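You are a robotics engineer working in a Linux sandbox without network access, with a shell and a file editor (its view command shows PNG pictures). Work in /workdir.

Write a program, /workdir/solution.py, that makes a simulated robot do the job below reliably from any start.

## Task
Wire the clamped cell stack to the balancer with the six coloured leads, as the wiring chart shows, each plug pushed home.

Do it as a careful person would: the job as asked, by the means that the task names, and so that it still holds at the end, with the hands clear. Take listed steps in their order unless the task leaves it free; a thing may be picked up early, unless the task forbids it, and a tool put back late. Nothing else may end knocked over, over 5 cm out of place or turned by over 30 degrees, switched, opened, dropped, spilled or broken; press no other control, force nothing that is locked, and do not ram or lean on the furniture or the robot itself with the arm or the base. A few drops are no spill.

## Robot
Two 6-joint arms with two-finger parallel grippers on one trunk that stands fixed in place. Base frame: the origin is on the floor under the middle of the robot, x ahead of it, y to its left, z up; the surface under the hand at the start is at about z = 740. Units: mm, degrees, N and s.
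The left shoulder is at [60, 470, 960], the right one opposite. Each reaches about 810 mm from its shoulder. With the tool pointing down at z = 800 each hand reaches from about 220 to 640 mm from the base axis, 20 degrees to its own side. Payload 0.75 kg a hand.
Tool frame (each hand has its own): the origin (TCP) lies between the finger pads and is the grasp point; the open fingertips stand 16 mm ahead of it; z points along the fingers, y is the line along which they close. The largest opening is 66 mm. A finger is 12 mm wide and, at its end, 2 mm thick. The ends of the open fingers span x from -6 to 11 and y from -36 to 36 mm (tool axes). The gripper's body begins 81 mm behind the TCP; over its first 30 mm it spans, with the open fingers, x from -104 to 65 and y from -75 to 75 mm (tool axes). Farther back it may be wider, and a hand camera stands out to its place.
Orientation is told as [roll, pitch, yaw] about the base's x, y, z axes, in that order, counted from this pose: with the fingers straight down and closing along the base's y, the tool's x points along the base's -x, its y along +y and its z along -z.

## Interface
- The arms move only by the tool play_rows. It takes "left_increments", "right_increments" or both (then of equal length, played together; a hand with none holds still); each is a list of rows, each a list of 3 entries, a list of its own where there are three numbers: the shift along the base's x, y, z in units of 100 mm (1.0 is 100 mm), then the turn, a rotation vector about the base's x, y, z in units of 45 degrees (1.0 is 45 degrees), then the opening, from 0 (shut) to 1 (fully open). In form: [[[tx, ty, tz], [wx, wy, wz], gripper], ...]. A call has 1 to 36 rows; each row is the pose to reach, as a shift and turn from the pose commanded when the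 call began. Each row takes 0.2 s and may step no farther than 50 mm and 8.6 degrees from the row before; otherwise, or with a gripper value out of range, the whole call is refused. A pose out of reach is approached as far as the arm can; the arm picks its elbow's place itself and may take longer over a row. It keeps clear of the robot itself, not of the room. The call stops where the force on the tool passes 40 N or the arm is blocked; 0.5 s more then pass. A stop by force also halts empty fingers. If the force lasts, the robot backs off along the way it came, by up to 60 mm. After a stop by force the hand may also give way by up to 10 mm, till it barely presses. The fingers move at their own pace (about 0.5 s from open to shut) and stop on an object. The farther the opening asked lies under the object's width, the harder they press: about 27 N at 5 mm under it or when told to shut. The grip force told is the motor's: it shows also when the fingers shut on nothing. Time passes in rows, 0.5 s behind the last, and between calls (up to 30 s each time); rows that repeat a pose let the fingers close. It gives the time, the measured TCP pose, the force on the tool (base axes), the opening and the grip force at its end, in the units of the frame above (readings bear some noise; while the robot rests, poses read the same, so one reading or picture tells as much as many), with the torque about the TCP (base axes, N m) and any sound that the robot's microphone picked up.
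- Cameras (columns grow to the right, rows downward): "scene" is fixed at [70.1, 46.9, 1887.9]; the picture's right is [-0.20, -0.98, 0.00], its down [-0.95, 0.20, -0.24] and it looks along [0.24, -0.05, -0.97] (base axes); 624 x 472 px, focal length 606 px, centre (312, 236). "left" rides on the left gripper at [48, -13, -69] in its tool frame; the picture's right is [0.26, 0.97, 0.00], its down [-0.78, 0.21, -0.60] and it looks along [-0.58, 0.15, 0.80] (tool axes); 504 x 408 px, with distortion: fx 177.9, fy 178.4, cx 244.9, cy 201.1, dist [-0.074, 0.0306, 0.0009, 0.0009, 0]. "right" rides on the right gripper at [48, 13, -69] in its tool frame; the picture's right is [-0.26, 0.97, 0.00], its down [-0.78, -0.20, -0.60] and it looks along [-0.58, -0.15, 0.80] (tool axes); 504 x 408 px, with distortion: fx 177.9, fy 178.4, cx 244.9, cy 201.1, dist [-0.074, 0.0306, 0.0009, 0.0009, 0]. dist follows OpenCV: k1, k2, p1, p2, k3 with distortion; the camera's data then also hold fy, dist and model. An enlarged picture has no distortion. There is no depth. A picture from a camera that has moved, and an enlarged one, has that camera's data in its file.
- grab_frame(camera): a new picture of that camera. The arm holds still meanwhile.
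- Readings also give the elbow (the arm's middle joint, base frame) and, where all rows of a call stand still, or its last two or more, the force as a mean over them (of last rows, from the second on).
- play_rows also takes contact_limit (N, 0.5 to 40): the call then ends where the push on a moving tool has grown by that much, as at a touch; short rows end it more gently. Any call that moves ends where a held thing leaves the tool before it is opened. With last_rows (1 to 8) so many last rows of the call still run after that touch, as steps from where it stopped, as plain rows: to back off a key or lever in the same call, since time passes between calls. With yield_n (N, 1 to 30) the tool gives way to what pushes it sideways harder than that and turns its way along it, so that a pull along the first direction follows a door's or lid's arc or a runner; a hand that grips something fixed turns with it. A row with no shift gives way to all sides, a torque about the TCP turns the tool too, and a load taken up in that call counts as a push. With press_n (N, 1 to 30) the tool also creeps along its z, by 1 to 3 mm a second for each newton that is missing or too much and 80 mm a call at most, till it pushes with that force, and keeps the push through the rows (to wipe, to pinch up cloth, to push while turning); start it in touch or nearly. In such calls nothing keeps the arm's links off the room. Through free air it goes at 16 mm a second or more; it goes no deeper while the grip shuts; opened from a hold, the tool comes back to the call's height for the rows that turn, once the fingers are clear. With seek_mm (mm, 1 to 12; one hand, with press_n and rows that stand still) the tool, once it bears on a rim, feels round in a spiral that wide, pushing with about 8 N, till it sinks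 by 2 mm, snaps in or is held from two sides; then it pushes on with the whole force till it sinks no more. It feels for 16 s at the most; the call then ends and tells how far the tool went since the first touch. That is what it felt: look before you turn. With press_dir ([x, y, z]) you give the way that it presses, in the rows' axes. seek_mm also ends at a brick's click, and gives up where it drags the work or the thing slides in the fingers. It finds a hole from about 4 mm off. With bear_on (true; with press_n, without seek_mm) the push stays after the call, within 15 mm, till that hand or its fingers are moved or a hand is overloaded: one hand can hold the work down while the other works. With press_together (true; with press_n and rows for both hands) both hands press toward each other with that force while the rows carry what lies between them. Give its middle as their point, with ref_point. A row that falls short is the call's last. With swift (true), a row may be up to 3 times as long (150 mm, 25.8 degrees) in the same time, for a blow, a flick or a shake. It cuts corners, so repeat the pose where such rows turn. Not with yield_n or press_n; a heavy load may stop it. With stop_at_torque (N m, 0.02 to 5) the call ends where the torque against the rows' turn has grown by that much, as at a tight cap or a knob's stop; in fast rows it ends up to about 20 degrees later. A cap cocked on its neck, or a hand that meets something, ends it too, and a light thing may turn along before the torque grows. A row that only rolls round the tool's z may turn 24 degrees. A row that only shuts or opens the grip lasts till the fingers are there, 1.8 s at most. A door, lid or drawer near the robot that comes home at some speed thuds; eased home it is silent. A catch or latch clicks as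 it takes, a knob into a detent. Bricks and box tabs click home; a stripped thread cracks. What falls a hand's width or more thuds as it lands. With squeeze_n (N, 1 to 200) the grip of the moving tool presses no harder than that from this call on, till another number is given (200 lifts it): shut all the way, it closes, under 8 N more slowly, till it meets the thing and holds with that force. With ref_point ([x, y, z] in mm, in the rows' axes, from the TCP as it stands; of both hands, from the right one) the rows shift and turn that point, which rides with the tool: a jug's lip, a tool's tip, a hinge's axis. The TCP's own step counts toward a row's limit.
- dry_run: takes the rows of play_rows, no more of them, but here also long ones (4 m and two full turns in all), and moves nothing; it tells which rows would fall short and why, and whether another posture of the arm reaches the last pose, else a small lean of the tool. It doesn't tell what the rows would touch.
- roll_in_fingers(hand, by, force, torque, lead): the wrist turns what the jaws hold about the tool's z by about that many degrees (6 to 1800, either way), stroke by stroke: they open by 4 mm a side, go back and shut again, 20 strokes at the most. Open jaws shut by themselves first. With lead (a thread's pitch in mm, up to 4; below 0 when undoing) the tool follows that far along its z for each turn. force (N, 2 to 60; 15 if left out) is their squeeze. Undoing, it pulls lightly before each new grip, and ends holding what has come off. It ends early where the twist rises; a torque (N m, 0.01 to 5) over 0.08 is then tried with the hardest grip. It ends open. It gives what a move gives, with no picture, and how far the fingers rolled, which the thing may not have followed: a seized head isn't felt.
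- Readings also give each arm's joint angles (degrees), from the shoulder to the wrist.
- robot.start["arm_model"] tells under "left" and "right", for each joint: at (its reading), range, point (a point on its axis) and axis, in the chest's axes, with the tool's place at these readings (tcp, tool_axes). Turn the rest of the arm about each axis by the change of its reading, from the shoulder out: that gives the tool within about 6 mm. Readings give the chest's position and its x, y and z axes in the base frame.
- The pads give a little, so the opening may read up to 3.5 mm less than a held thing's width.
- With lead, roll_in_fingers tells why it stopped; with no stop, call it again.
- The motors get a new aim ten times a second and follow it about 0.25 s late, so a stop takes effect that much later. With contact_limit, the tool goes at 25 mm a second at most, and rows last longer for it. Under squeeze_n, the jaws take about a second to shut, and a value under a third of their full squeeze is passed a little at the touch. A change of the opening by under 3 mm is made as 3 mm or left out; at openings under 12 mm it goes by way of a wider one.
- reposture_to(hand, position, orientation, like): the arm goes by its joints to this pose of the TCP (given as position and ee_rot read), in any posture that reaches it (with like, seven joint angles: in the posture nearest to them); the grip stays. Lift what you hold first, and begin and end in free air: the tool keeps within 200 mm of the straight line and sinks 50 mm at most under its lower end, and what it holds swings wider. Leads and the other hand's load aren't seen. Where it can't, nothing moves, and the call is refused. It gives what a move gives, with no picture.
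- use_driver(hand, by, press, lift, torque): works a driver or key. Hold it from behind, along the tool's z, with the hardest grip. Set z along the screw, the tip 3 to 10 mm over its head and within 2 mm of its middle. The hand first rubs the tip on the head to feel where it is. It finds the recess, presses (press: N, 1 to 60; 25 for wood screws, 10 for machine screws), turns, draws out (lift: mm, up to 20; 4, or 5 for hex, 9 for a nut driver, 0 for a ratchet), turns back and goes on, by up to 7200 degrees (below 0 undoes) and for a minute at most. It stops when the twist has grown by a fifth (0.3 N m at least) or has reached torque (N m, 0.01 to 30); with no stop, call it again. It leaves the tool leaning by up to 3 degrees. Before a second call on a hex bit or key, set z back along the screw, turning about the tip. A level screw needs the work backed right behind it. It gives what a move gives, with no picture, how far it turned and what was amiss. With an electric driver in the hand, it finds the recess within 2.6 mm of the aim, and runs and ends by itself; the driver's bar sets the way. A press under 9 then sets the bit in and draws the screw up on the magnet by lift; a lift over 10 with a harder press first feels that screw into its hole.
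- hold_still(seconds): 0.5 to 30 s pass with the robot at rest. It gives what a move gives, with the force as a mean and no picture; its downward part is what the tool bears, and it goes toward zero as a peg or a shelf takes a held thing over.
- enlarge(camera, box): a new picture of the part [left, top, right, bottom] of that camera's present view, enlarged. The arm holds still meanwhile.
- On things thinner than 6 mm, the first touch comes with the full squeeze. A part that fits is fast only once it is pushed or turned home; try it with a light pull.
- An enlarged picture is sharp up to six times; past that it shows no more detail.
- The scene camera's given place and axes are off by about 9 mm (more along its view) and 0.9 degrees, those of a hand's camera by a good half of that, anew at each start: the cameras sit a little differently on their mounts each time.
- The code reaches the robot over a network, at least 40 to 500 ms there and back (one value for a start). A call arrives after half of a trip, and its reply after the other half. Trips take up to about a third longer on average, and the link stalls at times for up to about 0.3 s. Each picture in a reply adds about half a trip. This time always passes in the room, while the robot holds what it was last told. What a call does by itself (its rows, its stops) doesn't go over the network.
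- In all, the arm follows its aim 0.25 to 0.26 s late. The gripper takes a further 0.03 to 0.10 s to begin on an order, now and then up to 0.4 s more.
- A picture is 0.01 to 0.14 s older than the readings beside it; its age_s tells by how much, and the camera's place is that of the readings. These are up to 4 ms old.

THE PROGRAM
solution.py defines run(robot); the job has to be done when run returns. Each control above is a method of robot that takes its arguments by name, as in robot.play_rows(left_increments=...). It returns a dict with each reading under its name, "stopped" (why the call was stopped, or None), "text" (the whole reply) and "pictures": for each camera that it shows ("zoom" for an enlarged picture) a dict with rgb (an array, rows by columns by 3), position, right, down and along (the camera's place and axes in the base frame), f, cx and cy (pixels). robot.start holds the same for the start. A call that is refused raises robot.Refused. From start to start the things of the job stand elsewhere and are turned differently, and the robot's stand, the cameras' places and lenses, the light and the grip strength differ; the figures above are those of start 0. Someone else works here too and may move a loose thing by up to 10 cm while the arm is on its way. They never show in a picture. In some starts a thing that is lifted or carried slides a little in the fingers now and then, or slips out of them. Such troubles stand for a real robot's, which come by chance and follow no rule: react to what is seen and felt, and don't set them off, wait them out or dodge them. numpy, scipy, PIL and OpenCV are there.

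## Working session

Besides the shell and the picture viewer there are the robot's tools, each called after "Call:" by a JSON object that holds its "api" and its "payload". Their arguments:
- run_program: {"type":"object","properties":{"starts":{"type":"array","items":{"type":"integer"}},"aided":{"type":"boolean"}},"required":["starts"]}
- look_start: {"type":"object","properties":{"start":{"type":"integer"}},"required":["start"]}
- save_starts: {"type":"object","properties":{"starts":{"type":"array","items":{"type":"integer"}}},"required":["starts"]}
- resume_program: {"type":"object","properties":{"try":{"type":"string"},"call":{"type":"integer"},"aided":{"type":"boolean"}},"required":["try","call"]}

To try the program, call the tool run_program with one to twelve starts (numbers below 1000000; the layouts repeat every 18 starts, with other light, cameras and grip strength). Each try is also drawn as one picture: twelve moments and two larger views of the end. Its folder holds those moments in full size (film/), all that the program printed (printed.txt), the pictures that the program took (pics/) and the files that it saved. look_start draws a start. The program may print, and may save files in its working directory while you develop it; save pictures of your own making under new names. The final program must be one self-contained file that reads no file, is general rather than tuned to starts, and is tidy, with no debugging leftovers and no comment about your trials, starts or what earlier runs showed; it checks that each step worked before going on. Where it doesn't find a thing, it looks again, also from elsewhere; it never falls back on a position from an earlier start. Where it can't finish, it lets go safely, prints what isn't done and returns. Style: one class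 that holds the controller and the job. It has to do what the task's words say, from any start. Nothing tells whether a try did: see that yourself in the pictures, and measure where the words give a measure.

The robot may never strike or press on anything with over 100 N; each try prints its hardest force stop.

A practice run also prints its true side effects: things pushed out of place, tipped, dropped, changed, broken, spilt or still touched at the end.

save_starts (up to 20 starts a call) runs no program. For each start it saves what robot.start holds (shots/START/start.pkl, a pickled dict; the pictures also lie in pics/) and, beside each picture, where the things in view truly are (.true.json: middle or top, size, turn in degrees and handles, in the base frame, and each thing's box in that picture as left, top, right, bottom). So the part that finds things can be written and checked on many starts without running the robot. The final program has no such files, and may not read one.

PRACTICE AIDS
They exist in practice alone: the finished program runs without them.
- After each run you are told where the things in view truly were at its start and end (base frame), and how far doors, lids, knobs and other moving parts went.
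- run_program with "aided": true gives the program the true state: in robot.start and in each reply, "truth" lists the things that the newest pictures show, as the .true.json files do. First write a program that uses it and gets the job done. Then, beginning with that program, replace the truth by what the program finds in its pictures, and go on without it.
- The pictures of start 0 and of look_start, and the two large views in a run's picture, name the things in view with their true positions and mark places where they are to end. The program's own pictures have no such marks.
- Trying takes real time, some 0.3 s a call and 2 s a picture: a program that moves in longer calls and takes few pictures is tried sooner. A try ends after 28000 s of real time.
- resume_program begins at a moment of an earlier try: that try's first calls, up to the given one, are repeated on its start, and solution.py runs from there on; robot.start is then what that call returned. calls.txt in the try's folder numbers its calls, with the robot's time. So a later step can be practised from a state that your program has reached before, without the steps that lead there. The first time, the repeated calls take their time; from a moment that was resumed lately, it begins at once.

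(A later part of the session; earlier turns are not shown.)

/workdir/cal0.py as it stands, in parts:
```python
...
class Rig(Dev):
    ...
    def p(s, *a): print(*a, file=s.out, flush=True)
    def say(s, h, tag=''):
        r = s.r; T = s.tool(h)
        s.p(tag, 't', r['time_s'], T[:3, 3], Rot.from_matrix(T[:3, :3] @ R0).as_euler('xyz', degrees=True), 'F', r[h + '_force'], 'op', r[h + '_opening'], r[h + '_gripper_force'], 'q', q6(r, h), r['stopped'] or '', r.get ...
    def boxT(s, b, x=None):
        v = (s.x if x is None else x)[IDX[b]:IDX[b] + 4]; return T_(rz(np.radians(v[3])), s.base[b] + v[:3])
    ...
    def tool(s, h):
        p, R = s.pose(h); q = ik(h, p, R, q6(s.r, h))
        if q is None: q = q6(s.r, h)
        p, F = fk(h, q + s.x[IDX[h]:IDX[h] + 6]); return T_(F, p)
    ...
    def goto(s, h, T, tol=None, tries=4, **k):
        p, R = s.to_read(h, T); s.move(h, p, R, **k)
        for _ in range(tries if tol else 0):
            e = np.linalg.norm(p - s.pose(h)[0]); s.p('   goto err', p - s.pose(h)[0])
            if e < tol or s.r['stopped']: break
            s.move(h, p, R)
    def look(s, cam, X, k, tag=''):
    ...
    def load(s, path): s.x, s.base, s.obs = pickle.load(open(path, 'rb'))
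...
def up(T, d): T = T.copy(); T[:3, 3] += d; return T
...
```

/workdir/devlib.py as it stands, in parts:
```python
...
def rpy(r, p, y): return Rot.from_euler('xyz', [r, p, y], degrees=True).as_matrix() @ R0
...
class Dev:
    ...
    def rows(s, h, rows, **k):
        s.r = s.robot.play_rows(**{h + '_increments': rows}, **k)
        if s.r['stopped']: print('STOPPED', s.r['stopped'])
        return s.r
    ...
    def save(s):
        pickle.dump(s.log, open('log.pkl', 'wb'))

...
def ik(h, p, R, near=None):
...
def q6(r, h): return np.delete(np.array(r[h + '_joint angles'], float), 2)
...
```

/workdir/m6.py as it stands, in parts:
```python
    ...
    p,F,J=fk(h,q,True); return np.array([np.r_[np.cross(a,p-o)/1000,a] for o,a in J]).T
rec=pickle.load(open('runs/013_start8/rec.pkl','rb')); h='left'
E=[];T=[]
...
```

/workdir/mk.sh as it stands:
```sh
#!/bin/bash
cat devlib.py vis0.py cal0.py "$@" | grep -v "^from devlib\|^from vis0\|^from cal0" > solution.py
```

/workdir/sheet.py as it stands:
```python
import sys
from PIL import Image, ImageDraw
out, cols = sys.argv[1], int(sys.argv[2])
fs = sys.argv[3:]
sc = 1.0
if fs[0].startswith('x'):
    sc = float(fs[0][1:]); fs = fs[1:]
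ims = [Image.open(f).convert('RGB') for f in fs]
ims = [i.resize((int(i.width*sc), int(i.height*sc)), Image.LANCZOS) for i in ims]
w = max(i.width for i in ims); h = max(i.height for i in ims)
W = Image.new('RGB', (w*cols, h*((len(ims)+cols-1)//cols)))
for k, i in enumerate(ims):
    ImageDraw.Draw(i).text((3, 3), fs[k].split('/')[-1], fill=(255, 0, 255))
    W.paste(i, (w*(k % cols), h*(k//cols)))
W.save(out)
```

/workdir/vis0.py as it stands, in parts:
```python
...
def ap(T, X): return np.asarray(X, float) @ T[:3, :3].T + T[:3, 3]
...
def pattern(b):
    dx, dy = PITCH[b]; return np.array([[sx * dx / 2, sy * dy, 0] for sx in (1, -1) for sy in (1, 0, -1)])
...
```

View /workdir/tmp/a.png

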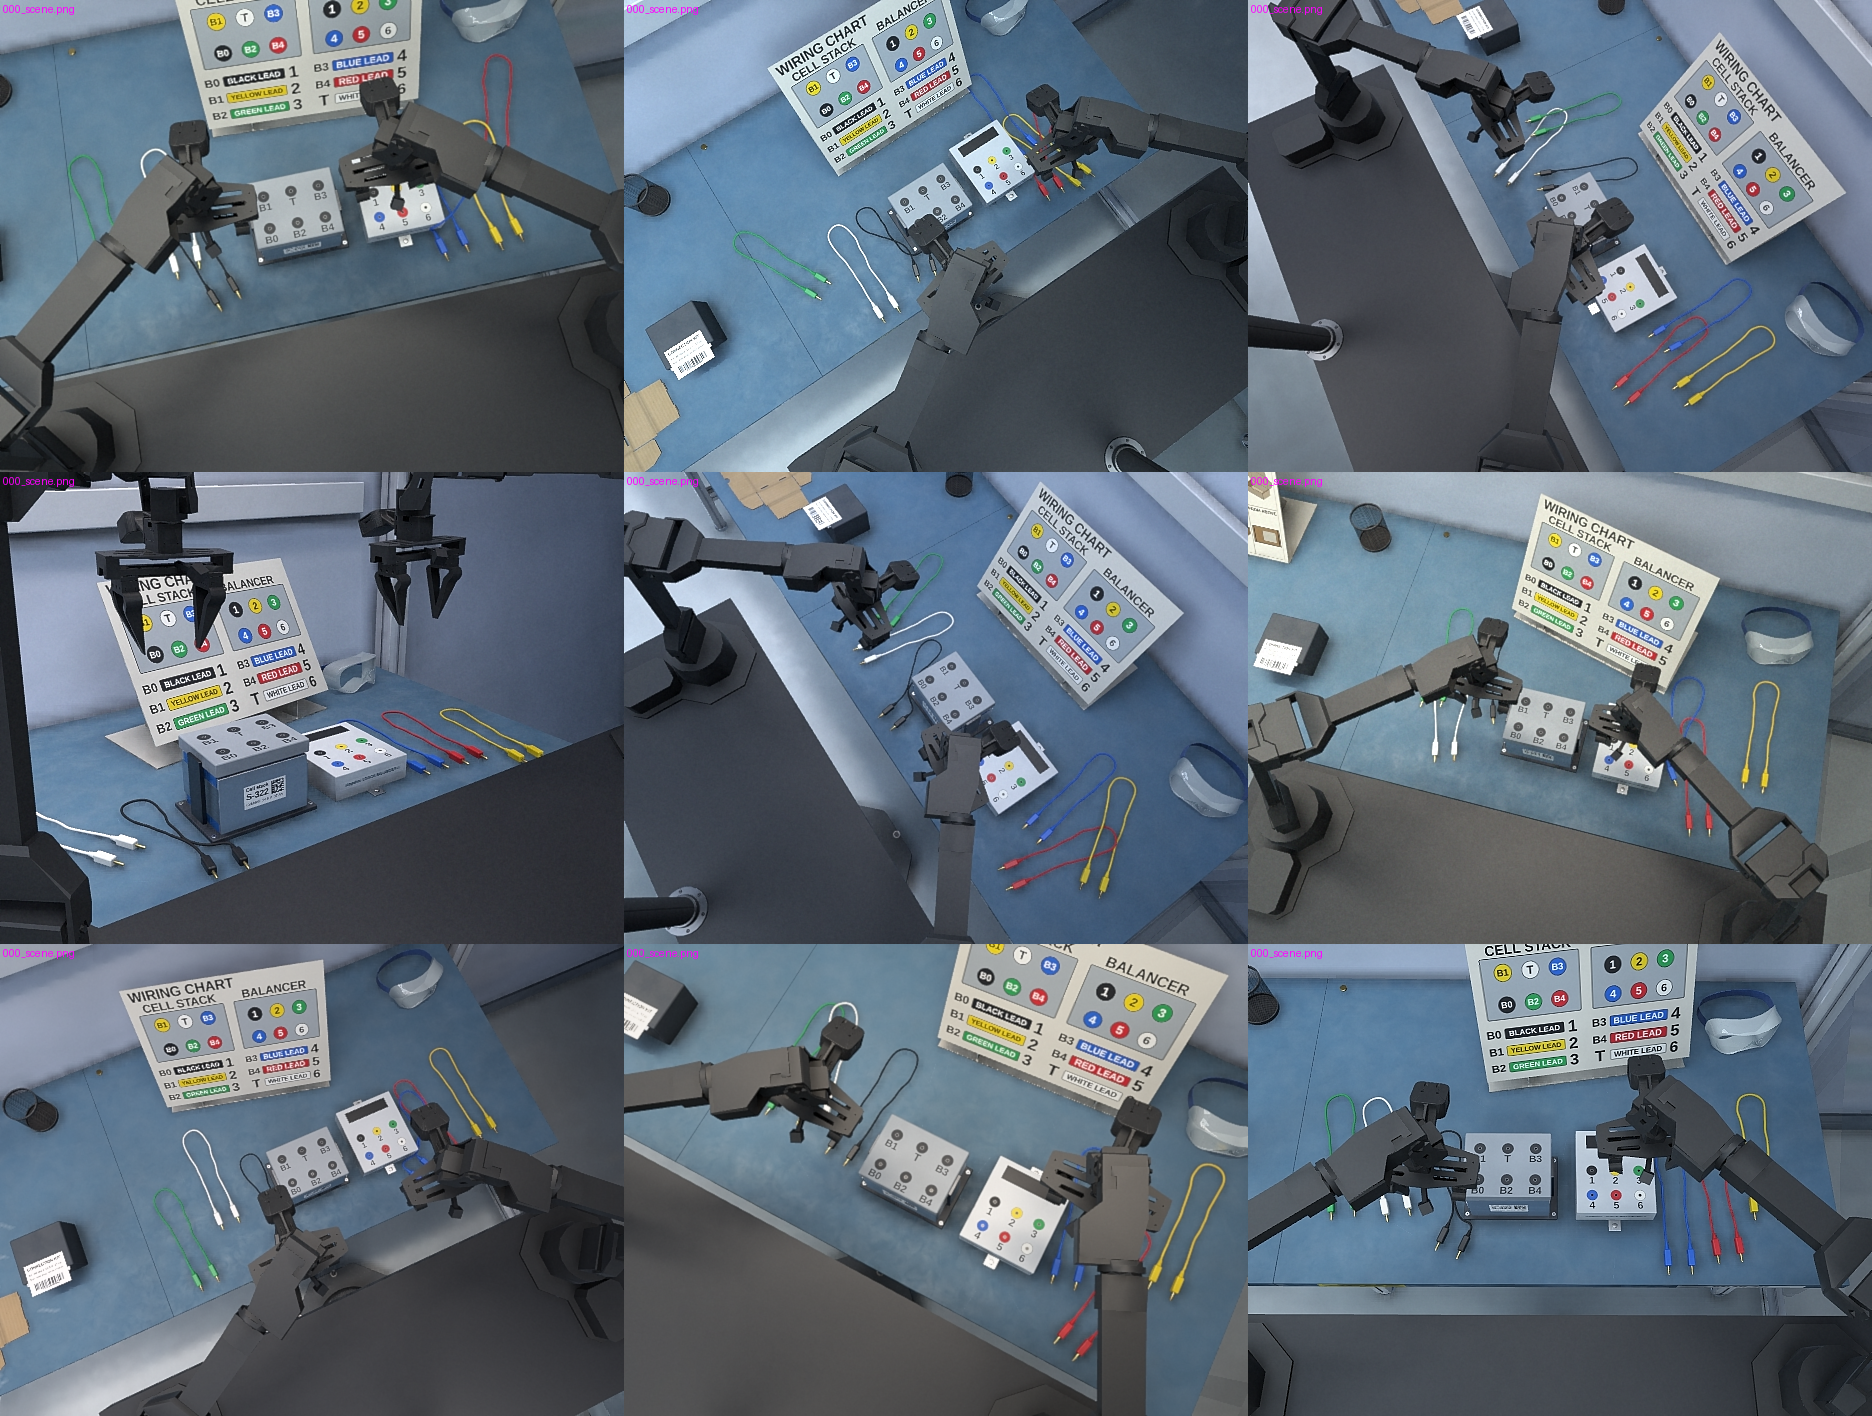

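View /workdir/tmp/b.png

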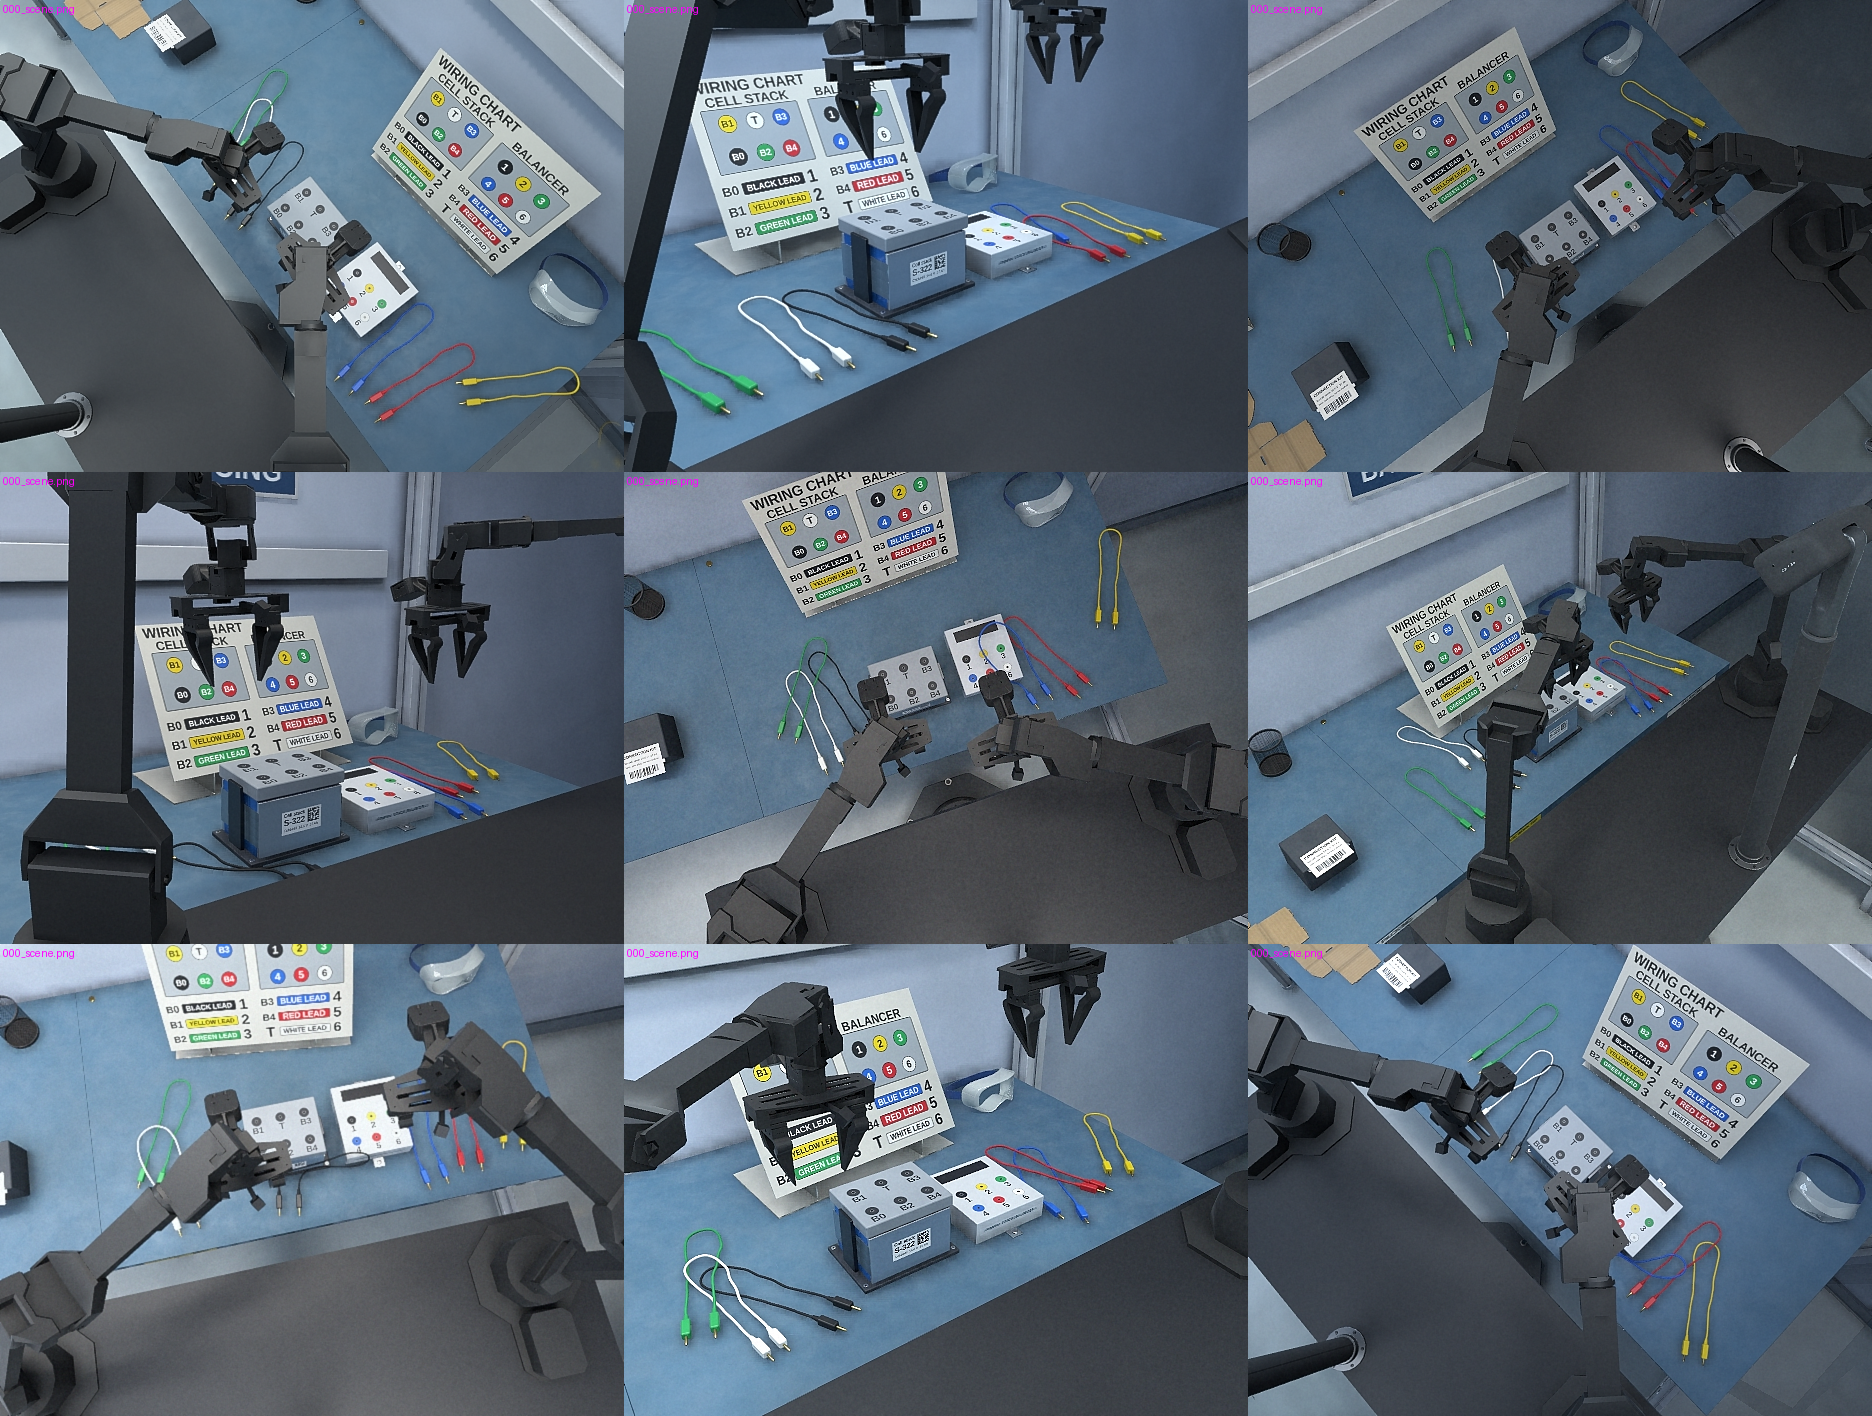

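```bash
cd /workdir && python3 sheet.py tmp/a.png 3 runs/007_start8/pics/{080,087,090,093,095,096,103,104,105}_zoom.png; cat e8.py | head -40; cat runs/013_start8/out.txt | tail -20
```

```text
def run(robot):
    d = Rig(robot); d.cam = pickle.load(open('/workdir/shots/8/start.pkl','rb'))['pictures']; d.load('/workdir/runs/006_start8/cal.pkl')
    d.r = robot.hold_still(seconds=0.5); h = 'left'
    S = ap(d.boxT('stack'), pattern('stack')[1])
    p, R = d.pose(h); cmd = T_(R, p); rec = []
    def go(q, n=2, tag=''):
        nonlocal cmd
        p, R = fk(h, q); w = Rot.from_matrix(R @ cmd[:3, :3].T).as_rotvec(degrees=True)
        d.shift(h, p - cmd[:3, 3], w, n=n); cmd = T_(R, p)
        rec.append((tag, q.copy(), {k: v for k, v in d.r.items() if k not in ('pictures', 'truth')}))
    q0 = ik(h, p, R, q6(d.r, h))
    for j in range(6):
        for a in (1, -1):
            go(q0 + np.eye(6)[j] * a * [.7, .7, 1, 3, 3, 4][j], tag='held')
    go(q0)
    d.shift(h, [0, 0, 0], g=.45, n=3); d.say(h)
    q1 = ik(h, p + [-60, 0, 100], R, q0); go(q1, 10)
    for j in range(6):
        for a in (-3, -2.5, -2, -1.5, -1, -.5, 0, .5, 1, 1.5, 1.7, 1.9, 2.1, 2.3, 1.5, 1, .5, 0):
            go(q1 + np.eye(6)[j] * a * [.4, .4, .5, 1, 1, 1][j], tag=j)
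    pickle.dump(rec, open('rec.pkl', 'wb'))
 t 162.7 [455.6   38.79 891.  ] [ -0.63 -48.    -1.64] F [-1.2, 3.0, -0.5] op 29.8 0.0 q [ 59.2  36.2  81.5 -54.4  46.9  96.7]  
```

View /workdir/tmp/a.png

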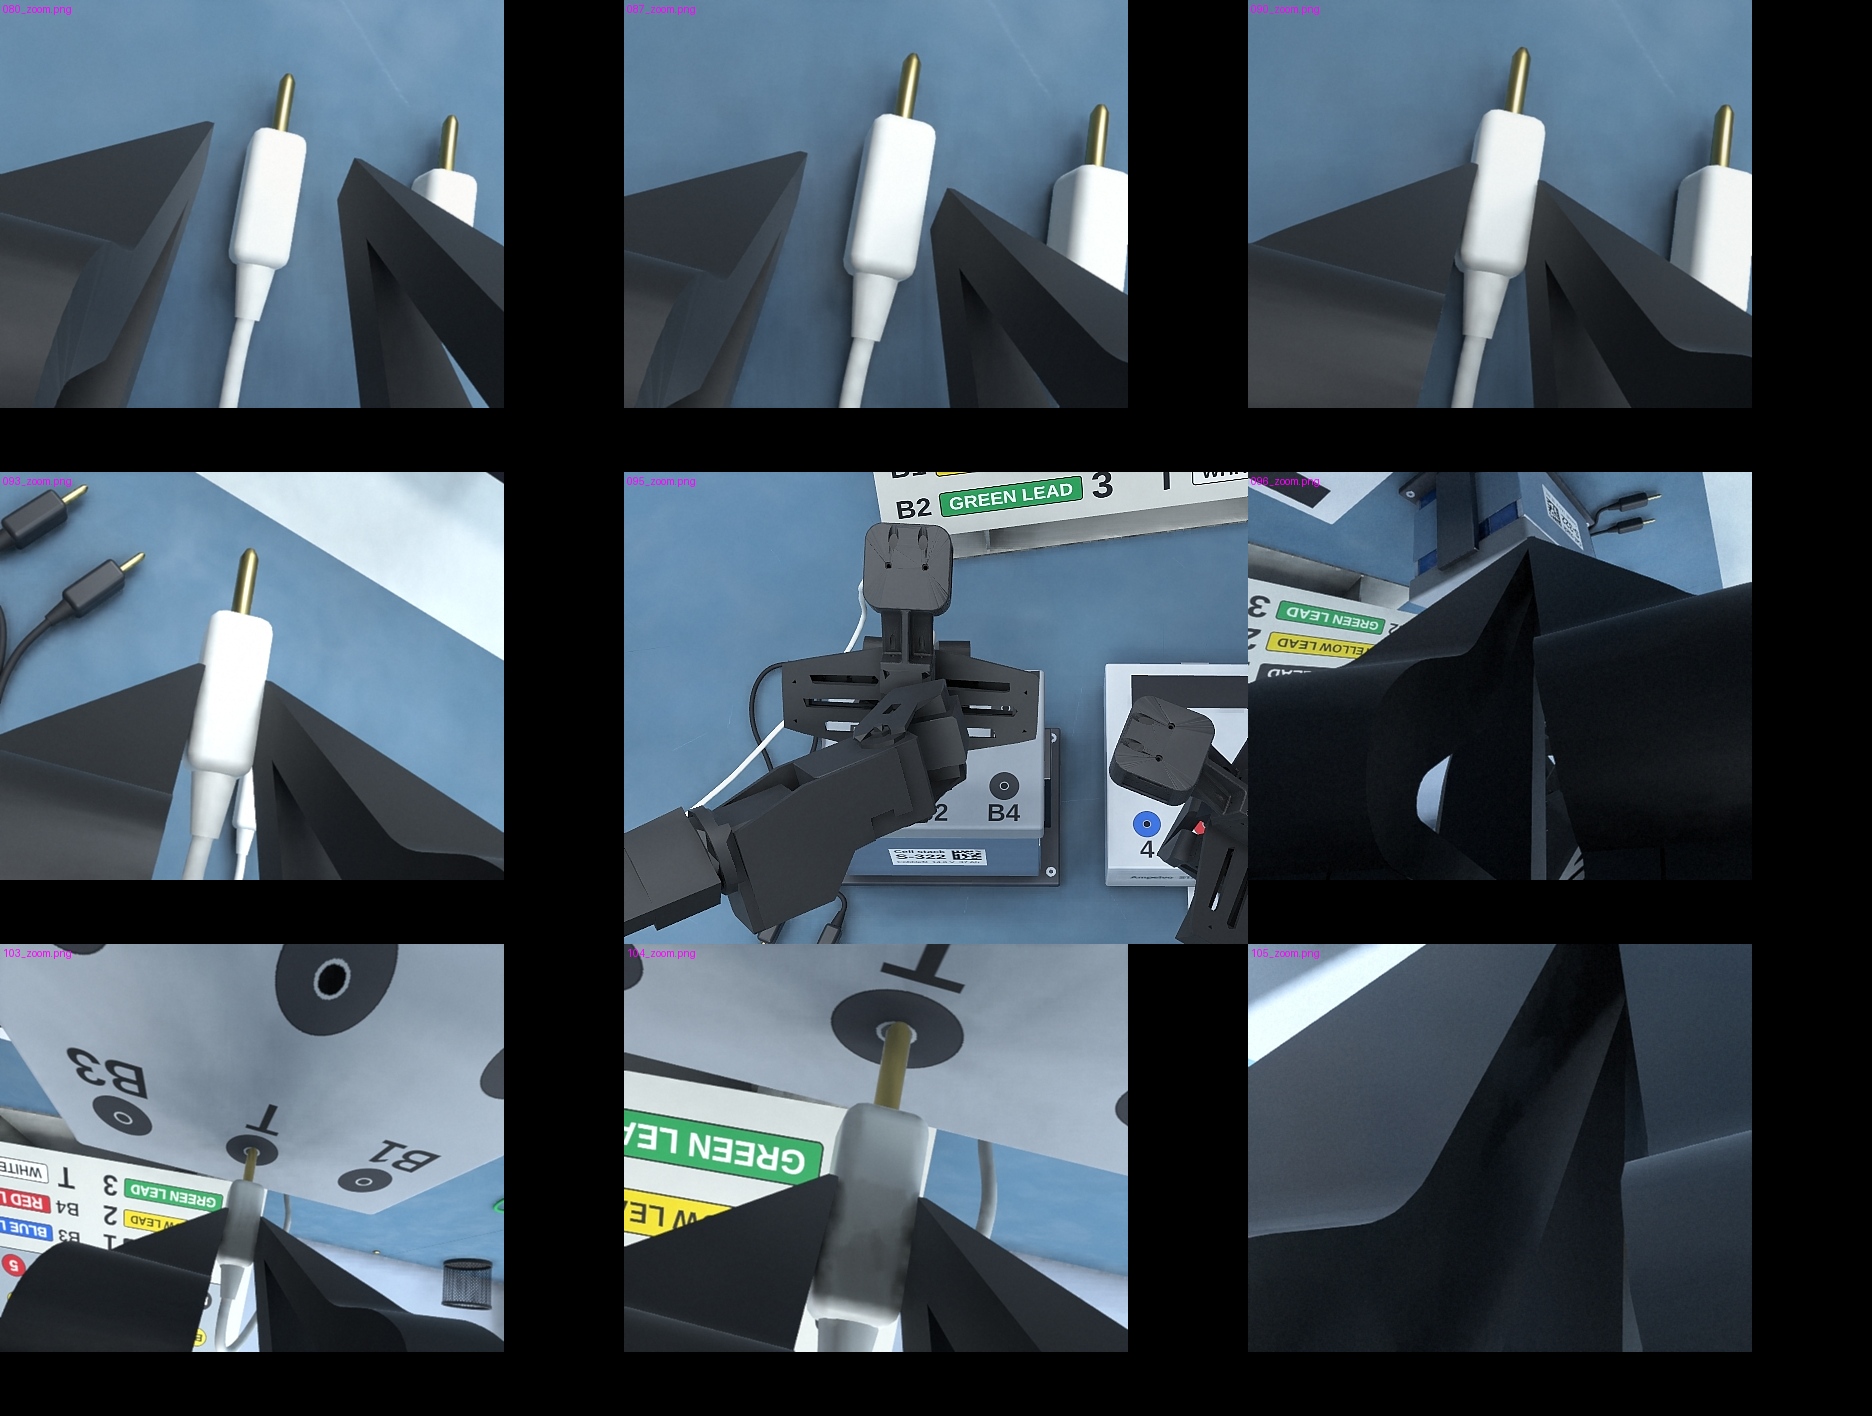

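```bash
cd /workdir && cat e7.py; cat > e10.py <<'EOF'
def run(robot):
    d = Rig(robot); d.cam = pickle.load(open('/workdir/shots/8/start.pkl','rb'))['pictures']; d.load('/workdir/runs/006_start8/cal.pkl')
    d.r = robot.hold_still(seconds=0.5); h = 'left'
    S = ap(d.boxT('stack'), pattern('stack')[1])
    I = d.tool(h); d.say(h, 'start')
    for off, sk in (((2.5, 0), 4), ((-2.5, 0), 4), ((0, 3), 4), ((0, -3), 4), ((4, 2), 6), ((-4, -3), 6)):
        d.goto(h, up(I, [0, 0, 6]), step=5)
        d.goto(h, up(I, [off[0], off[1], 1]), tol=0.8, tries=2, step=5); d.say(h, 'at %s' % (off,))
        d.look(h, S + [0, 0, 8], 5)
        t0 = d.r['time_s']
        d.rows(h, [[[0, 0, 0], [0, 0, 0], 0]] * 5, press_n=10, press_dir=[0, 0, -1], seek_mm=sk)
        d.say(h, 'seek'); d.p(d.r['time_s'] - t0, [l for l in d.r['text'].split('\n') if 'seek' in l or 'heard' in l or 'went' in l or 'sank' in l or 'felt' in l])
        d.look(h, S + [0, 0, 8], 5)
        T = d.tool(h); d.goto(h, up(T, [0, 0, 25]), step=5); d.say(h, 'out')
    d.p(d.r['text'])
    d.save()
EOF
./mk.sh e10.py
```

```text
def run(robot):
    d = Rig(robot); d.cam = pickle.load(open('/workdir/shots/8/start.pkl','rb'))['pictures']; d.load('/workdir/runs/006_start8/cal.pkl')
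    d.r = robot.hold_still(seconds=0.5); h = 'left'
    S = ap(d.boxT('stack'), pattern('stack')[1])
    def tr(tag):
        d.say(h, tag); d.look(h, S + [0, 0, 12], 4)
        d.p('    ', [(t['centre'], t['tilt']) for t in d.truth if t['name'] == 'white plug' and t['centre'][2] > 800], d.r[h + '_torque'], [l for l in d.r['text'].split('\n') if not l.startswith(('left', 'right', 'chest', 'time'))])
    for k in MODE:
        d.shift(h, [0, 0, 0], n=15, press_dir=[0, 0, -1], **k); tr(k)
    d.r = robot.hold_still(seconds=1); tr('after')
    d.save()
```

Call:
{"api": "resume_program", "payload": {"try": "007_start8", "call": 86}}

```text
start 8: the program ran to its end; ended at 249 s after 48 calls; force stops 0; side effects: wi white lead b is still touched; picture: runs/015_start8/film.png
truly, at the start (base frame, mm): green lead middle [541.0, 384.0, 743.0]; green plug middle [397.0, 382.0, 746.0], turned -80.0 degrees; green plug middle [404.0, 339.0, 746.0], turned -80.0 degrees; white lead middle [536.0, 297.0, 743.0]; white plug middle [393.0, 278.0, 746.0], turned -74.0 degrees; white plug middle [405.0, 236.0, 746.0], turned -74.0 degrees; black lead middle [460.0, 155.0, 743.0]; black plug middle [337.0, 163.0, 746.0], turned -112.0 degrees; black plug middle [321.0, 122.0, 746.0], turned -112.0 degrees; blue lead middle [438.0, -282.0, 743.0]; blue plug middle [295.0, -262.0, 746.0], turned -89.0 degrees; blue plug middle [295.0, -306.0, 746.0], turned -89.0 degrees; red lead middle [460.0, -365.0, 743.0]; red plug middle [315.0, -355.0, 746.0], turned -85.0 degrees; red plug middle [319.0, -399.0, 746.0], turned -85.0 degrees; yellow lead middle [545.0, -458.0, 743.0]
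truly, at the end (base frame, mm): green lead middle [541.0, 384.0, 743.0]; green plug middle [397.0, 382.0, 746.0], turned -80.0 degrees; green plug middle [404.0, 339.0, 746.0], turned -80.0 degrees; white lead middle [492.0, 112.0, 806.0]; white plug middle [392.0, 278.0, 746.0], turned -124.0 degrees; white plug middle [443.0, 38.0, 891.0], turned -90.0 degrees; black lead middle [460.0, 155.0, 743.0]; black plug middle [337.0, 163.0, 746.0], turned -112.0 degrees; black plug middle [321.0, 122.0, 746.0], turned -112.0 degrees; blue lead middle [438.0, -282.0, 743.0]; blue plug middle [295.0, -262.0, 746.0], turned -89.0 degrees; blue plug middle [295.0, -306.0, 746.0], turned -89.0 degrees; red lead middle [460.0, -365.0, 743.0]; red plug middle [315.0, -355.0, 746.0], turned -85.0 degrees; red plug middle [319.0, -399.0, 746.0], turned -85.0 degrees; yellow lead middle [545.0, -458.0, 743.0]
STOPPED stopped in row 5 (left hand): it sank and bears again, or is held from two sides; the commanded pose is now the measured one
STOPPED stopped in row 5 (left hand): it sank and bears again, or is held from two sides; the commanded pose is now the measured one
STOPPED stopped in row 5 (left hand): it sank and bears again, or is held from two sides; the commanded pose is now the measured one
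```

```bash
cd /workdir && cat runs/015_start8/out.txt | cut -c1-330; python3 sheet.py tmp/a.png 4 x0.7 runs/015_start8/pics/*zoom.png
```

```text
start t 126.5 [455.12  38.49 906.28] [  0.58 -44.87  -0.53] F [-3.0, 4.1, 1.3] op 11.9 33.1 q [ 59.   36.   76.9 -47.2  51.7  89.8]  
   goto err [ 2.82 -0.44  0.44]
   goto err [-0.18  0.56 -1.26]
at (2.5, 0) t 131.0 [458.36  37.23 909.28] [  0.23 -44.97  -0.74] F [-1.3, 1.2, 0.7] op 11.8 33.4 q [ 58.6  36.   76.3 -46.9  51.3  88.8]  
seek t 149.7 [462.62  35.11 905.18] [ -0.89 -47.13   0.06] F [-5.9, 8.8, 9.9] op 11.8 32.9 q [ 58.7  36.6  77.1 -50.5  49.8  92.6]  
18.69999999999999 ['the left tool went since the first touch: [0.7, 0.0, -0.9]']
out t 152.1 [460.16  38.65 906.03] [  0.67 -45.37  -0.29] F [-2.7, 4.1, -2.1] op 11.8 32.9 q [ 58.7  36.6  76.1 -47.8  51.8  89.9]  
   goto err [ 0.47  0.11 -1.33]
   goto err [ 1.07 -0.09  0.17]
at (-2.5, 0) t 156.9 [452.43  38.62 907.02] [  0.3  -45.1   -0.45] F [5.0, -8.1, -1.8] op 11.8 33.1 q [ 59.2  35.5  77.8 -47.7  51.4  90.6]  
seek t 167.1 [454.75  38.43 895.25] [ -1.94 -47.68   0.97] F [-1.3, 2.4, -0.2] op 11.9 33.4 q [ 59.4  36.1  80.6 -53.4  48.2  97.3] stopped in row 5 (left hand): it sank and bears again, or is held from two sides; the commanded pose is now the measured one 
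10.199999999999989 ['the left tool went since the first touch: [1.3, 1.5, -10.5]', 'stopped in row 5 (left hand): it sank and bears again, or is held from two sides; the commanded pose is now the measured one']
out t 169.6 [454.26  41.4  907.48] [ -0.54 -47.14   0.26] F [1.1, -1.5, -4.6] op 11.8 32.9 q [ 59.3  34.9  79.8 -51.2  50.1  94.2]  
   goto err [ -1.42   4.62 -11.1 ]
   goto err [-0.12  1.12 -5.7 ]
at (0, 3) t 174.3 [455.04  41.85 906.3 ] [  0.58 -44.87  -0.34] F [0.7, -2.1, 3.2] op 11.8 33.6 q [ 58.8  35.5  77.8 -47.5  51.4  90.2]  
seek t 178.9 [455.31  38.39 895.13] [ -0.19 -46.57  -0.64] F [-1.3, 2.4, -0.1] op 11.8 32.9 q [ 59.2  36.5  79.3 -51.1  49.2  94. ] stopped in row 5 (left hand): it sank and bears again, or is held from two sides; the commanded pose is now the measured one 
4.599999999999994 ['the left tool went since the first touch: [-0.6, -2.8, -11.1]', 'stopped in row 5 (left hand): it sank and bears again, or is held from two sides; the commanded pose is now the measured one']
out t 181.3 [455.2   40.07 906.26] [  1.08 -45.94  -1.12] F [0.5, -0.2, -5.5] op 11.8 33.5 q [ 59.1  35.7  78.  -49.1  51.3  91.1]  
   goto err [ 0.02  0.15 -7.5 ]
   goto err [-1.38  1.35 -9.  ]
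at (0, -3) t 185.8 [455.19  35.24 908.36] [ -0.04 -44.94   0.12] F [-2.2, 3.7, 1.5] op 11.8 32.3 q [ 59.1  36.2  76.1 -47.   52.   89.9]  
seek t 204.3 [456.58  32.32 905.27] [ -0.28 -46.47  -0.65] F [-3.1, 4.0, 10.9] op 11.8 32.6 q [ 59.4  36.6  76.8 -49.5  50.6  91.7]  
18.5 ['the left tool went since the first touch: [-0.2, -0.6, -0.5]']
out t 206.7 [453.44  35.19 906.1 ] [  1.14 -44.52  -0.76] F [-0.8, 1.1, -1.7] op 11.8 33.0 q [ 59.3  36.6  75.7 -46.4  52.7  89. ]  
   goto err [ 0.13 -0.92 -0.35]
   goto err [ 0.03 -1.02 -0.45]
at (4, 2) t 211.2 [458.99  41.19 907.1 ] [  0.09 -44.89  -0.13] F [5.9, -11.0, -2.5] op 11.8 33.2 q [ 58.4  35.8  77.2 -47.3  51.1  89.8]  
seek t 221.3 [453.    39.66 896.26] [ -3.19 -49.24   1.88] F [0.1, -1.1, 1.8] op 11.8 33.3 q [ 59.8  35.4  82.6 -56.4  47.3 100.9] stopped in row 5 (left hand): it sank and bears again, or is held from two sides; the commanded pose is now the measured one 
10.100000000000023 ['the left tool went since the first touch: [-7.2, 1.2, -9.6]', 'stopped in row 5 (left hand): it sank and bears again, or is held from two sides; the commanded pose is now the measured one']
out t 223.8 [453.37  39.99 899.5 ] [ -1.88 -47.97   0.72] F [7.7, -6.6, -13.5] op 11.8 33.2 q [ 59.5  35.3  81.3 -53.7  48.2  97.3]  
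   goto err [ -1.42   2.39 -15.15]
   goto err [0.08 0.19 0.15]
at (-4, -3) t 227.9 [451.04  35.31 907.1 ] [  0.34 -44.81  -0.38] F [0.1, -0.2, 3.2] op 11.8 33.3 q [ 59.5  36.   76.7 -47.   52.1  90. ]  
seek t 246.2 [445.32  37.13 904.08] [ -1.08 -47.27   1.64] F [8.3, -8.9, 11.4] op 11.8 33.6 q [ 60.6  35.4  79.7 -51.6  51.4  96.5]  
18.299999999999983 ['the left tool went since the first touch: [-7.1, 2.2, -1.7]']
out t 248.7 [433.78  39.81 904.87] [  1.75 -44.98  -0.2 ] F [1.1, 1.7, -1.2] op 11.8 33.0 q [ 61.3  34.7  79.7 -48.3  53.7  93.2]  
time_s: 248.7
left_position: [432.6, 39.5, 902.9]
left_ee_rot: [-5.0, -42.7, 8.3]
left_force: [1.1, 1.7, -1.2]
left_torque: [-0.12, -0.15, -0.01]
left_opening: 11.8
left_gripper_force: 33.0
left_joint angles: [61.3, 34.7, 0.0, 79.7, -48.3, 53.7, 93.2]
left_elbow: [165.9, 277.0, 1172.9]
right_position: [331.3, -127.1, 947.2]
right_ee_rot: [5.0, -29.6, 62.5]
right_force: [0.4, 0.1, 0.4]
right_torque: [-0.01, -0.01, -0.04]
right_opening: 0.0
right_gripper_force: 25.5
right_joint angles: [45.8, 3.6, 0.0, 113.3, 21.5, 37.9, -32.2]
right_elbow: [113.9, -413.9, 1256.0]
left joints allow a turn about the tool's z of: [260.0, -80.0]
chest position: [0.1, -0.2, 959.9]
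chest axes: [[1.0, 0.0, 0.0], [0.0, 1.0, 0.0], [0.0, 0.0, 1.0]]
```

View /workdir/tmp/a.png

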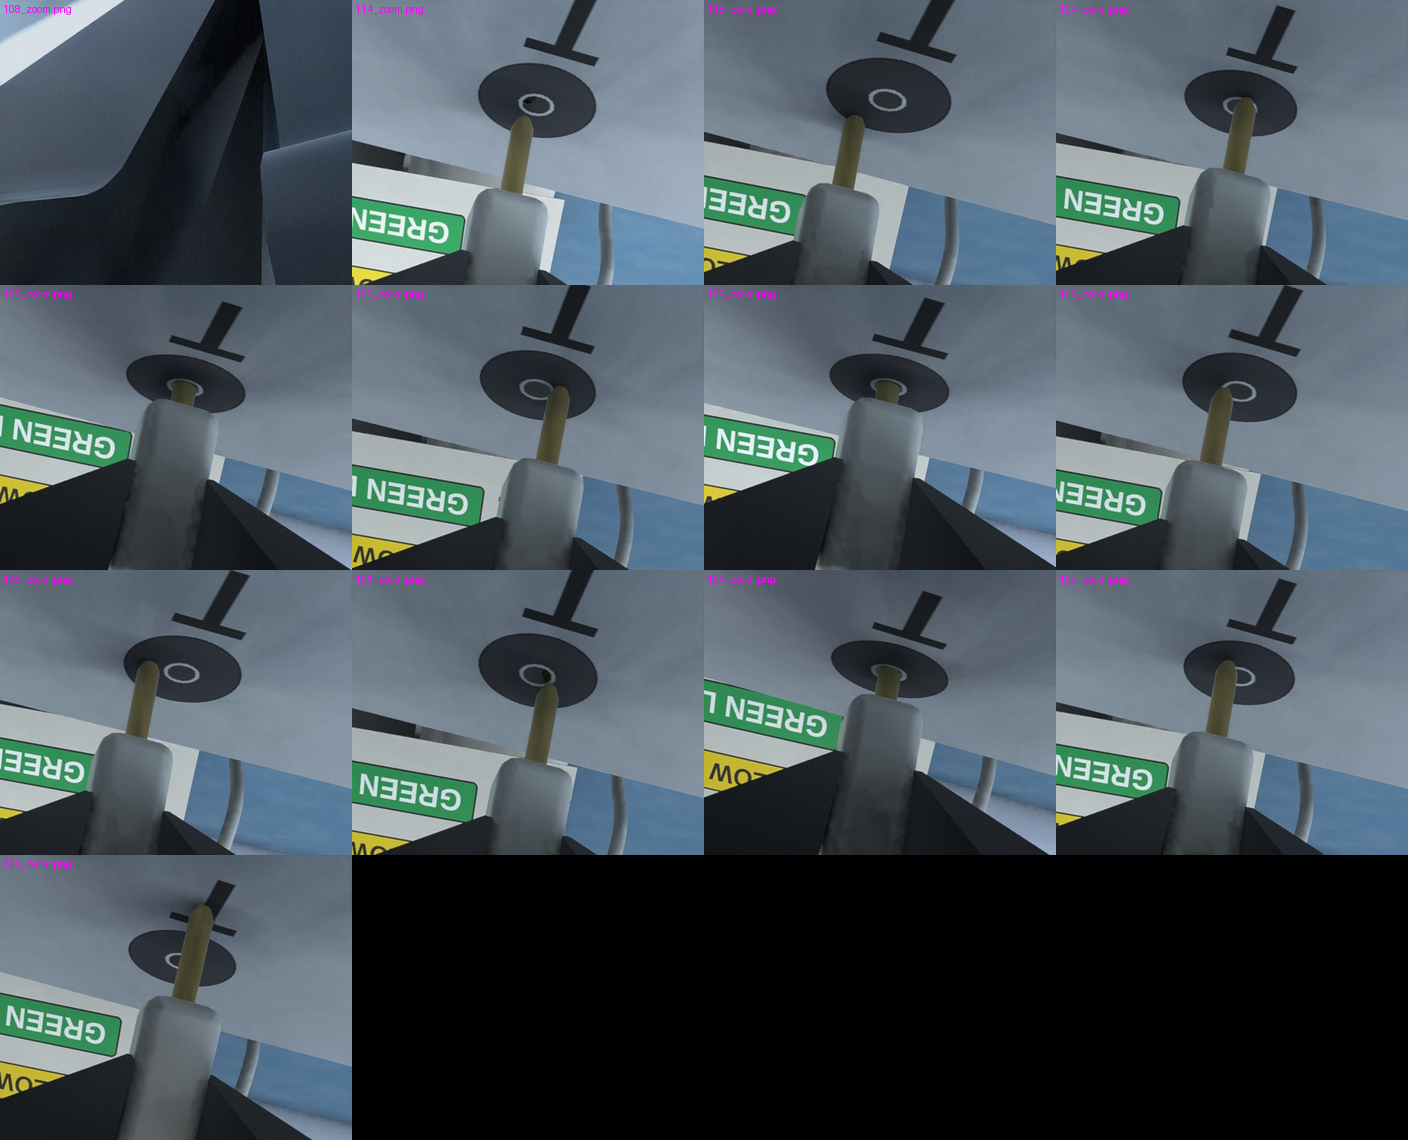

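```bash
cd /workdir && cat > m8.py <<'EOF'
from devlib import *
import matplotlib; matplotlib.use('Agg'); import matplotlib.pyplot as plt
rec = pickle.load(open('runs/013_start8/rec.pkl','rb'))
fig, ax = plt.subplots(2, 3, figsize=(15, 8))
for j in range(6):
    c = np.array([q for t, q, r in rec if t == j]); m = np.array([ik('left', np.array(r['left_position']), rpy(*r['left_ee_rot']), q) for t, q, r in rec if t == j])
    a = ax.flat[j]; a.plot(c[:, j], m[:, j], 'o-'); a.plot(c[:, j], c[:, j], 'k:'); a.set_title('j%d' % (j + 1)); a.grid()
plt.tight_layout(); plt.savefig('tmp/a.png', dpi=80)
EOF
python3 m8.py
```

```text
Traceback (most recent call last):
  File "/workdir/m8.py", line 2, in <module>
    import matplotlib; matplotlib.use('Agg'); import matplotlib.pyplot as plt
    ^^^^^^^^^^^^^^^^^
ModuleNotFoundError: No module named 'matplotlib'
```

View /workdir/tmp/a.png

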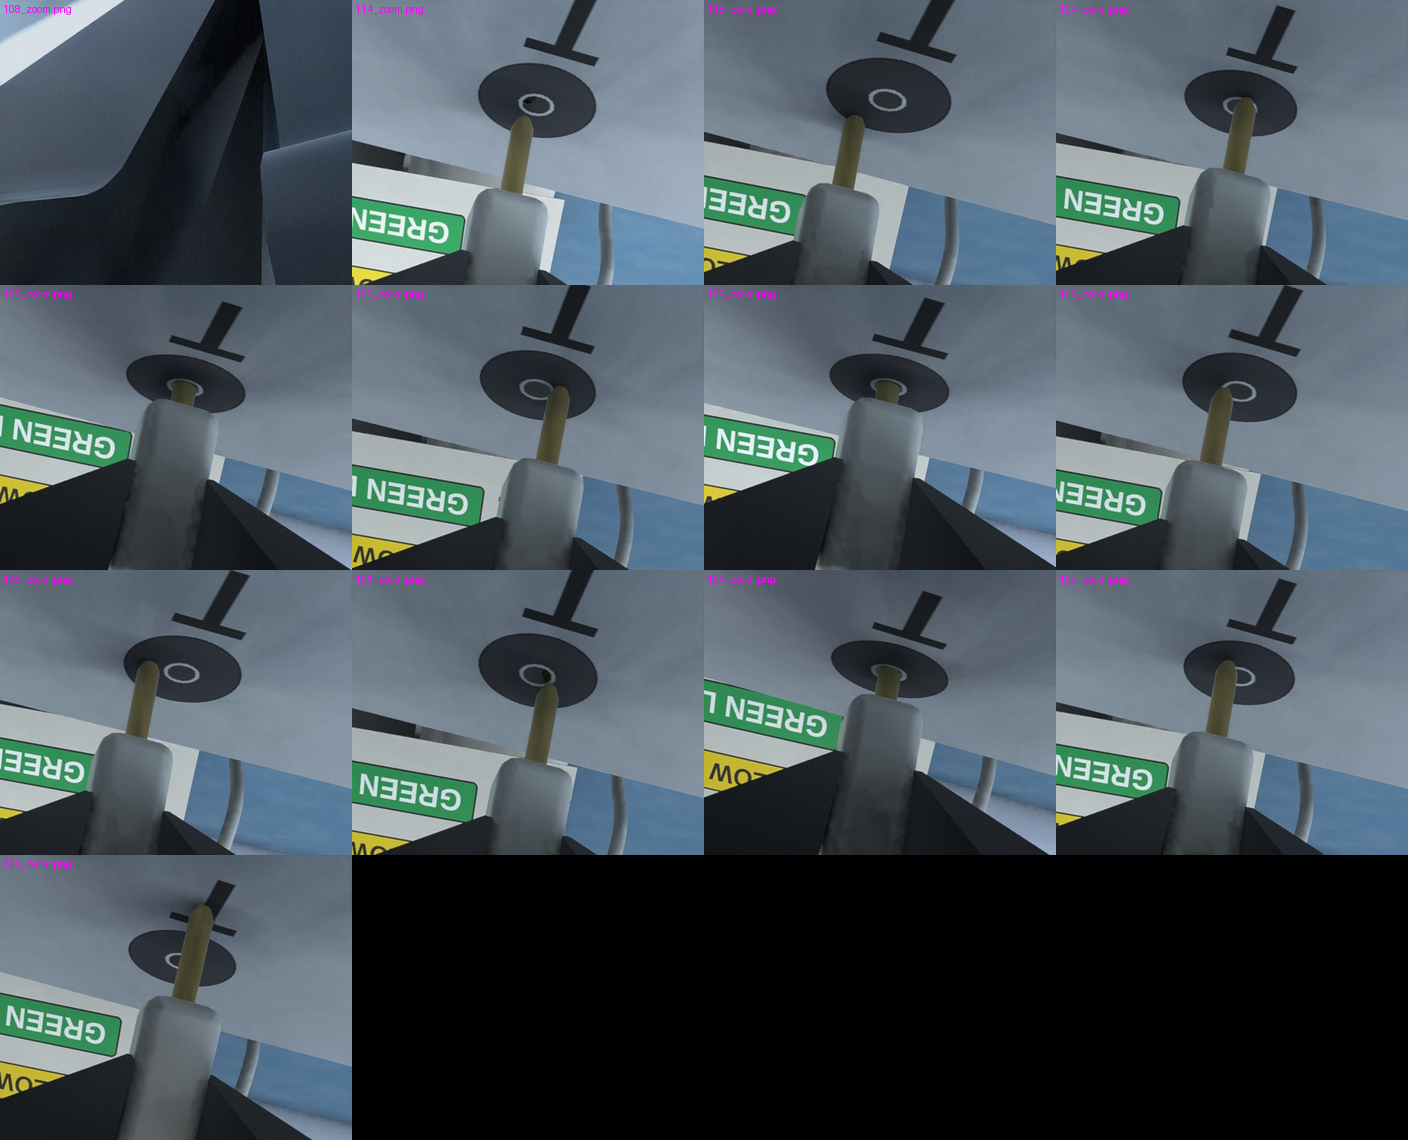

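```bash
cd /workdir && cat > m8.py <<'EOF'
from devlib import *
rec = pickle.load(open('runs/013_start8/rec.pkl','rb'))
for j in range(6):
    c = np.array([q for t, q, r in rec if t == j]); m = np.array([ik('left', np.array(r['left_position']), rpy(*r['left_ee_rot']), q) for t, q, r in rec if t == j])
    m2 = np.array([q6(r, 'left') for t, q, r in rec if t == j])
    print(j + 1, 'cmd ', c[:, j] - c[6, j]); print('  meas', m[:, j] - c[6, j]); print('  jnt ', m2[:, j] - c[6, j])
EOF
python3 m8.py
```

```text
1 cmd  [-1.2  -1.   -0.8  -0.6  -0.4  -0.2   0.    0.2   0.4   0.6   0.68  0.76  0.84  0.92  0.6   0.4   0.2   0.  ]
  meas [-0.91 -0.93 -0.94 -0.93 -0.69 -0.69 -0.49 -0.33 -0.06  0.17  0.25  0.4   0.43  0.46  0.48  0.46  0.45  0.27]
  jnt  [-0.95 -0.95 -0.95 -0.95 -0.75 -0.65 -0.45 -0.35 -0.05  0.15  0.25  0.45  0.45  0.45  0.45  0.45  0.45  0.25]
2 cmd  [-1.2  -1.   -0.8  -0.6  -0.4  -0.2   0.    0.2   0.4   0.6   0.68  0.76  0.84  0.92  0.6   0.4   0.2   0.  ]
  meas [0.35 0.28 0.28 0.28 0.23 0.28 0.28 0.28 0.31 0.58 0.66 0.74 0.73 0.8  0.78 0.8  0.78 0.77]
  jnt  [0.44 0.44 0.34 0.34 0.34 0.34 0.34 0.34 0.44 0.74 0.74 0.84 0.84 0.84 0.84 0.84 0.84 0.84]
3 cmd  [-1.5  -1.25 -1.   -0.75 -0.5  -0.25  0.    0.25  0.5   0.75  0.85  0.95  1.05  1.15  0.75  0.5   0.25  0.  ]
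  meas [-2.2  -2.37 -2.37 -2.11 -1.86 -1.42 -0.89 -0.79 -0.32 -0.32 -0.29 -0.02  0.1   0.24  0.26  0.28 -0.31 -0.37]
  jnt  [-2.35 -2.45 -2.45 -2.25 -2.05 -1.55 -1.05 -0.95 -0.45 -0.45 -0.45 -0.25  0.05  0.15  0.15  0.05 -0.45 -0.65]
4 cmd  [-3.  -2.5 -2.  -1.5 -1.  -0.5  0.   0.5  1.   1.5  1.7  1.9  2.1  2.3  1.5  1.   0.5  0. ]
  meas [-2.26 -2.23 -1.8  -1.22 -0.66 -0.23  0.32  0.46  0.85  1.6   1.59  2.16  2.17  2.48  1.93  1.42  0.89  0.44]
  jnt  [-2.14 -2.24 -1.74 -1.14 -0.54 -0.14  0.46  0.46  0.86  1.66  1.66  2.16  2.16  2.56  2.06  1.46  0.96  0.56]
5 cmd  [-3.  -2.5 -2.  -1.5 -1.  -0.5  0.   0.5  1.   1.5  1.7  1.9  2.1  2.3  1.5  1.   0.5  0. ]
  meas [-3.04 -2.54 -1.82 -1.64 -1.46 -0.81 -0.06  0.07  0.65  1.35  1.74  2.04  2.17  2.48  2.18  1.73  0.91  0.53]
  jnt  [-2.98 -2.48 -1.78 -1.68 -1.48 -0.78 -0.08  0.12  0.72  1.32  1.72  2.12  2.12  2.52  2.22  1.72  0.92  0.52]
6 cmd  [-3.  -2.5 -2.  -1.5 -1.  -0.5  0.   0.5  1.   1.5  1.7  1.9  2.1  2.3  1.5  1.   0.5  0. ]
  meas [-3.08 -3.07 -2.99 -2.43 -1.88 -1.49 -1.21 -0.62  0.    0.89  0.89  0.98  1.    1.1   0.96  0.61  0.27 -0.44]
  jnt  [-3.17 -3.17 -3.07 -2.57 -2.07 -1.57 -1.27 -0.67 -0.07  0.73  0.73  0.83  0.83  1.03  0.83  0.53  0.23 -0.57]
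```

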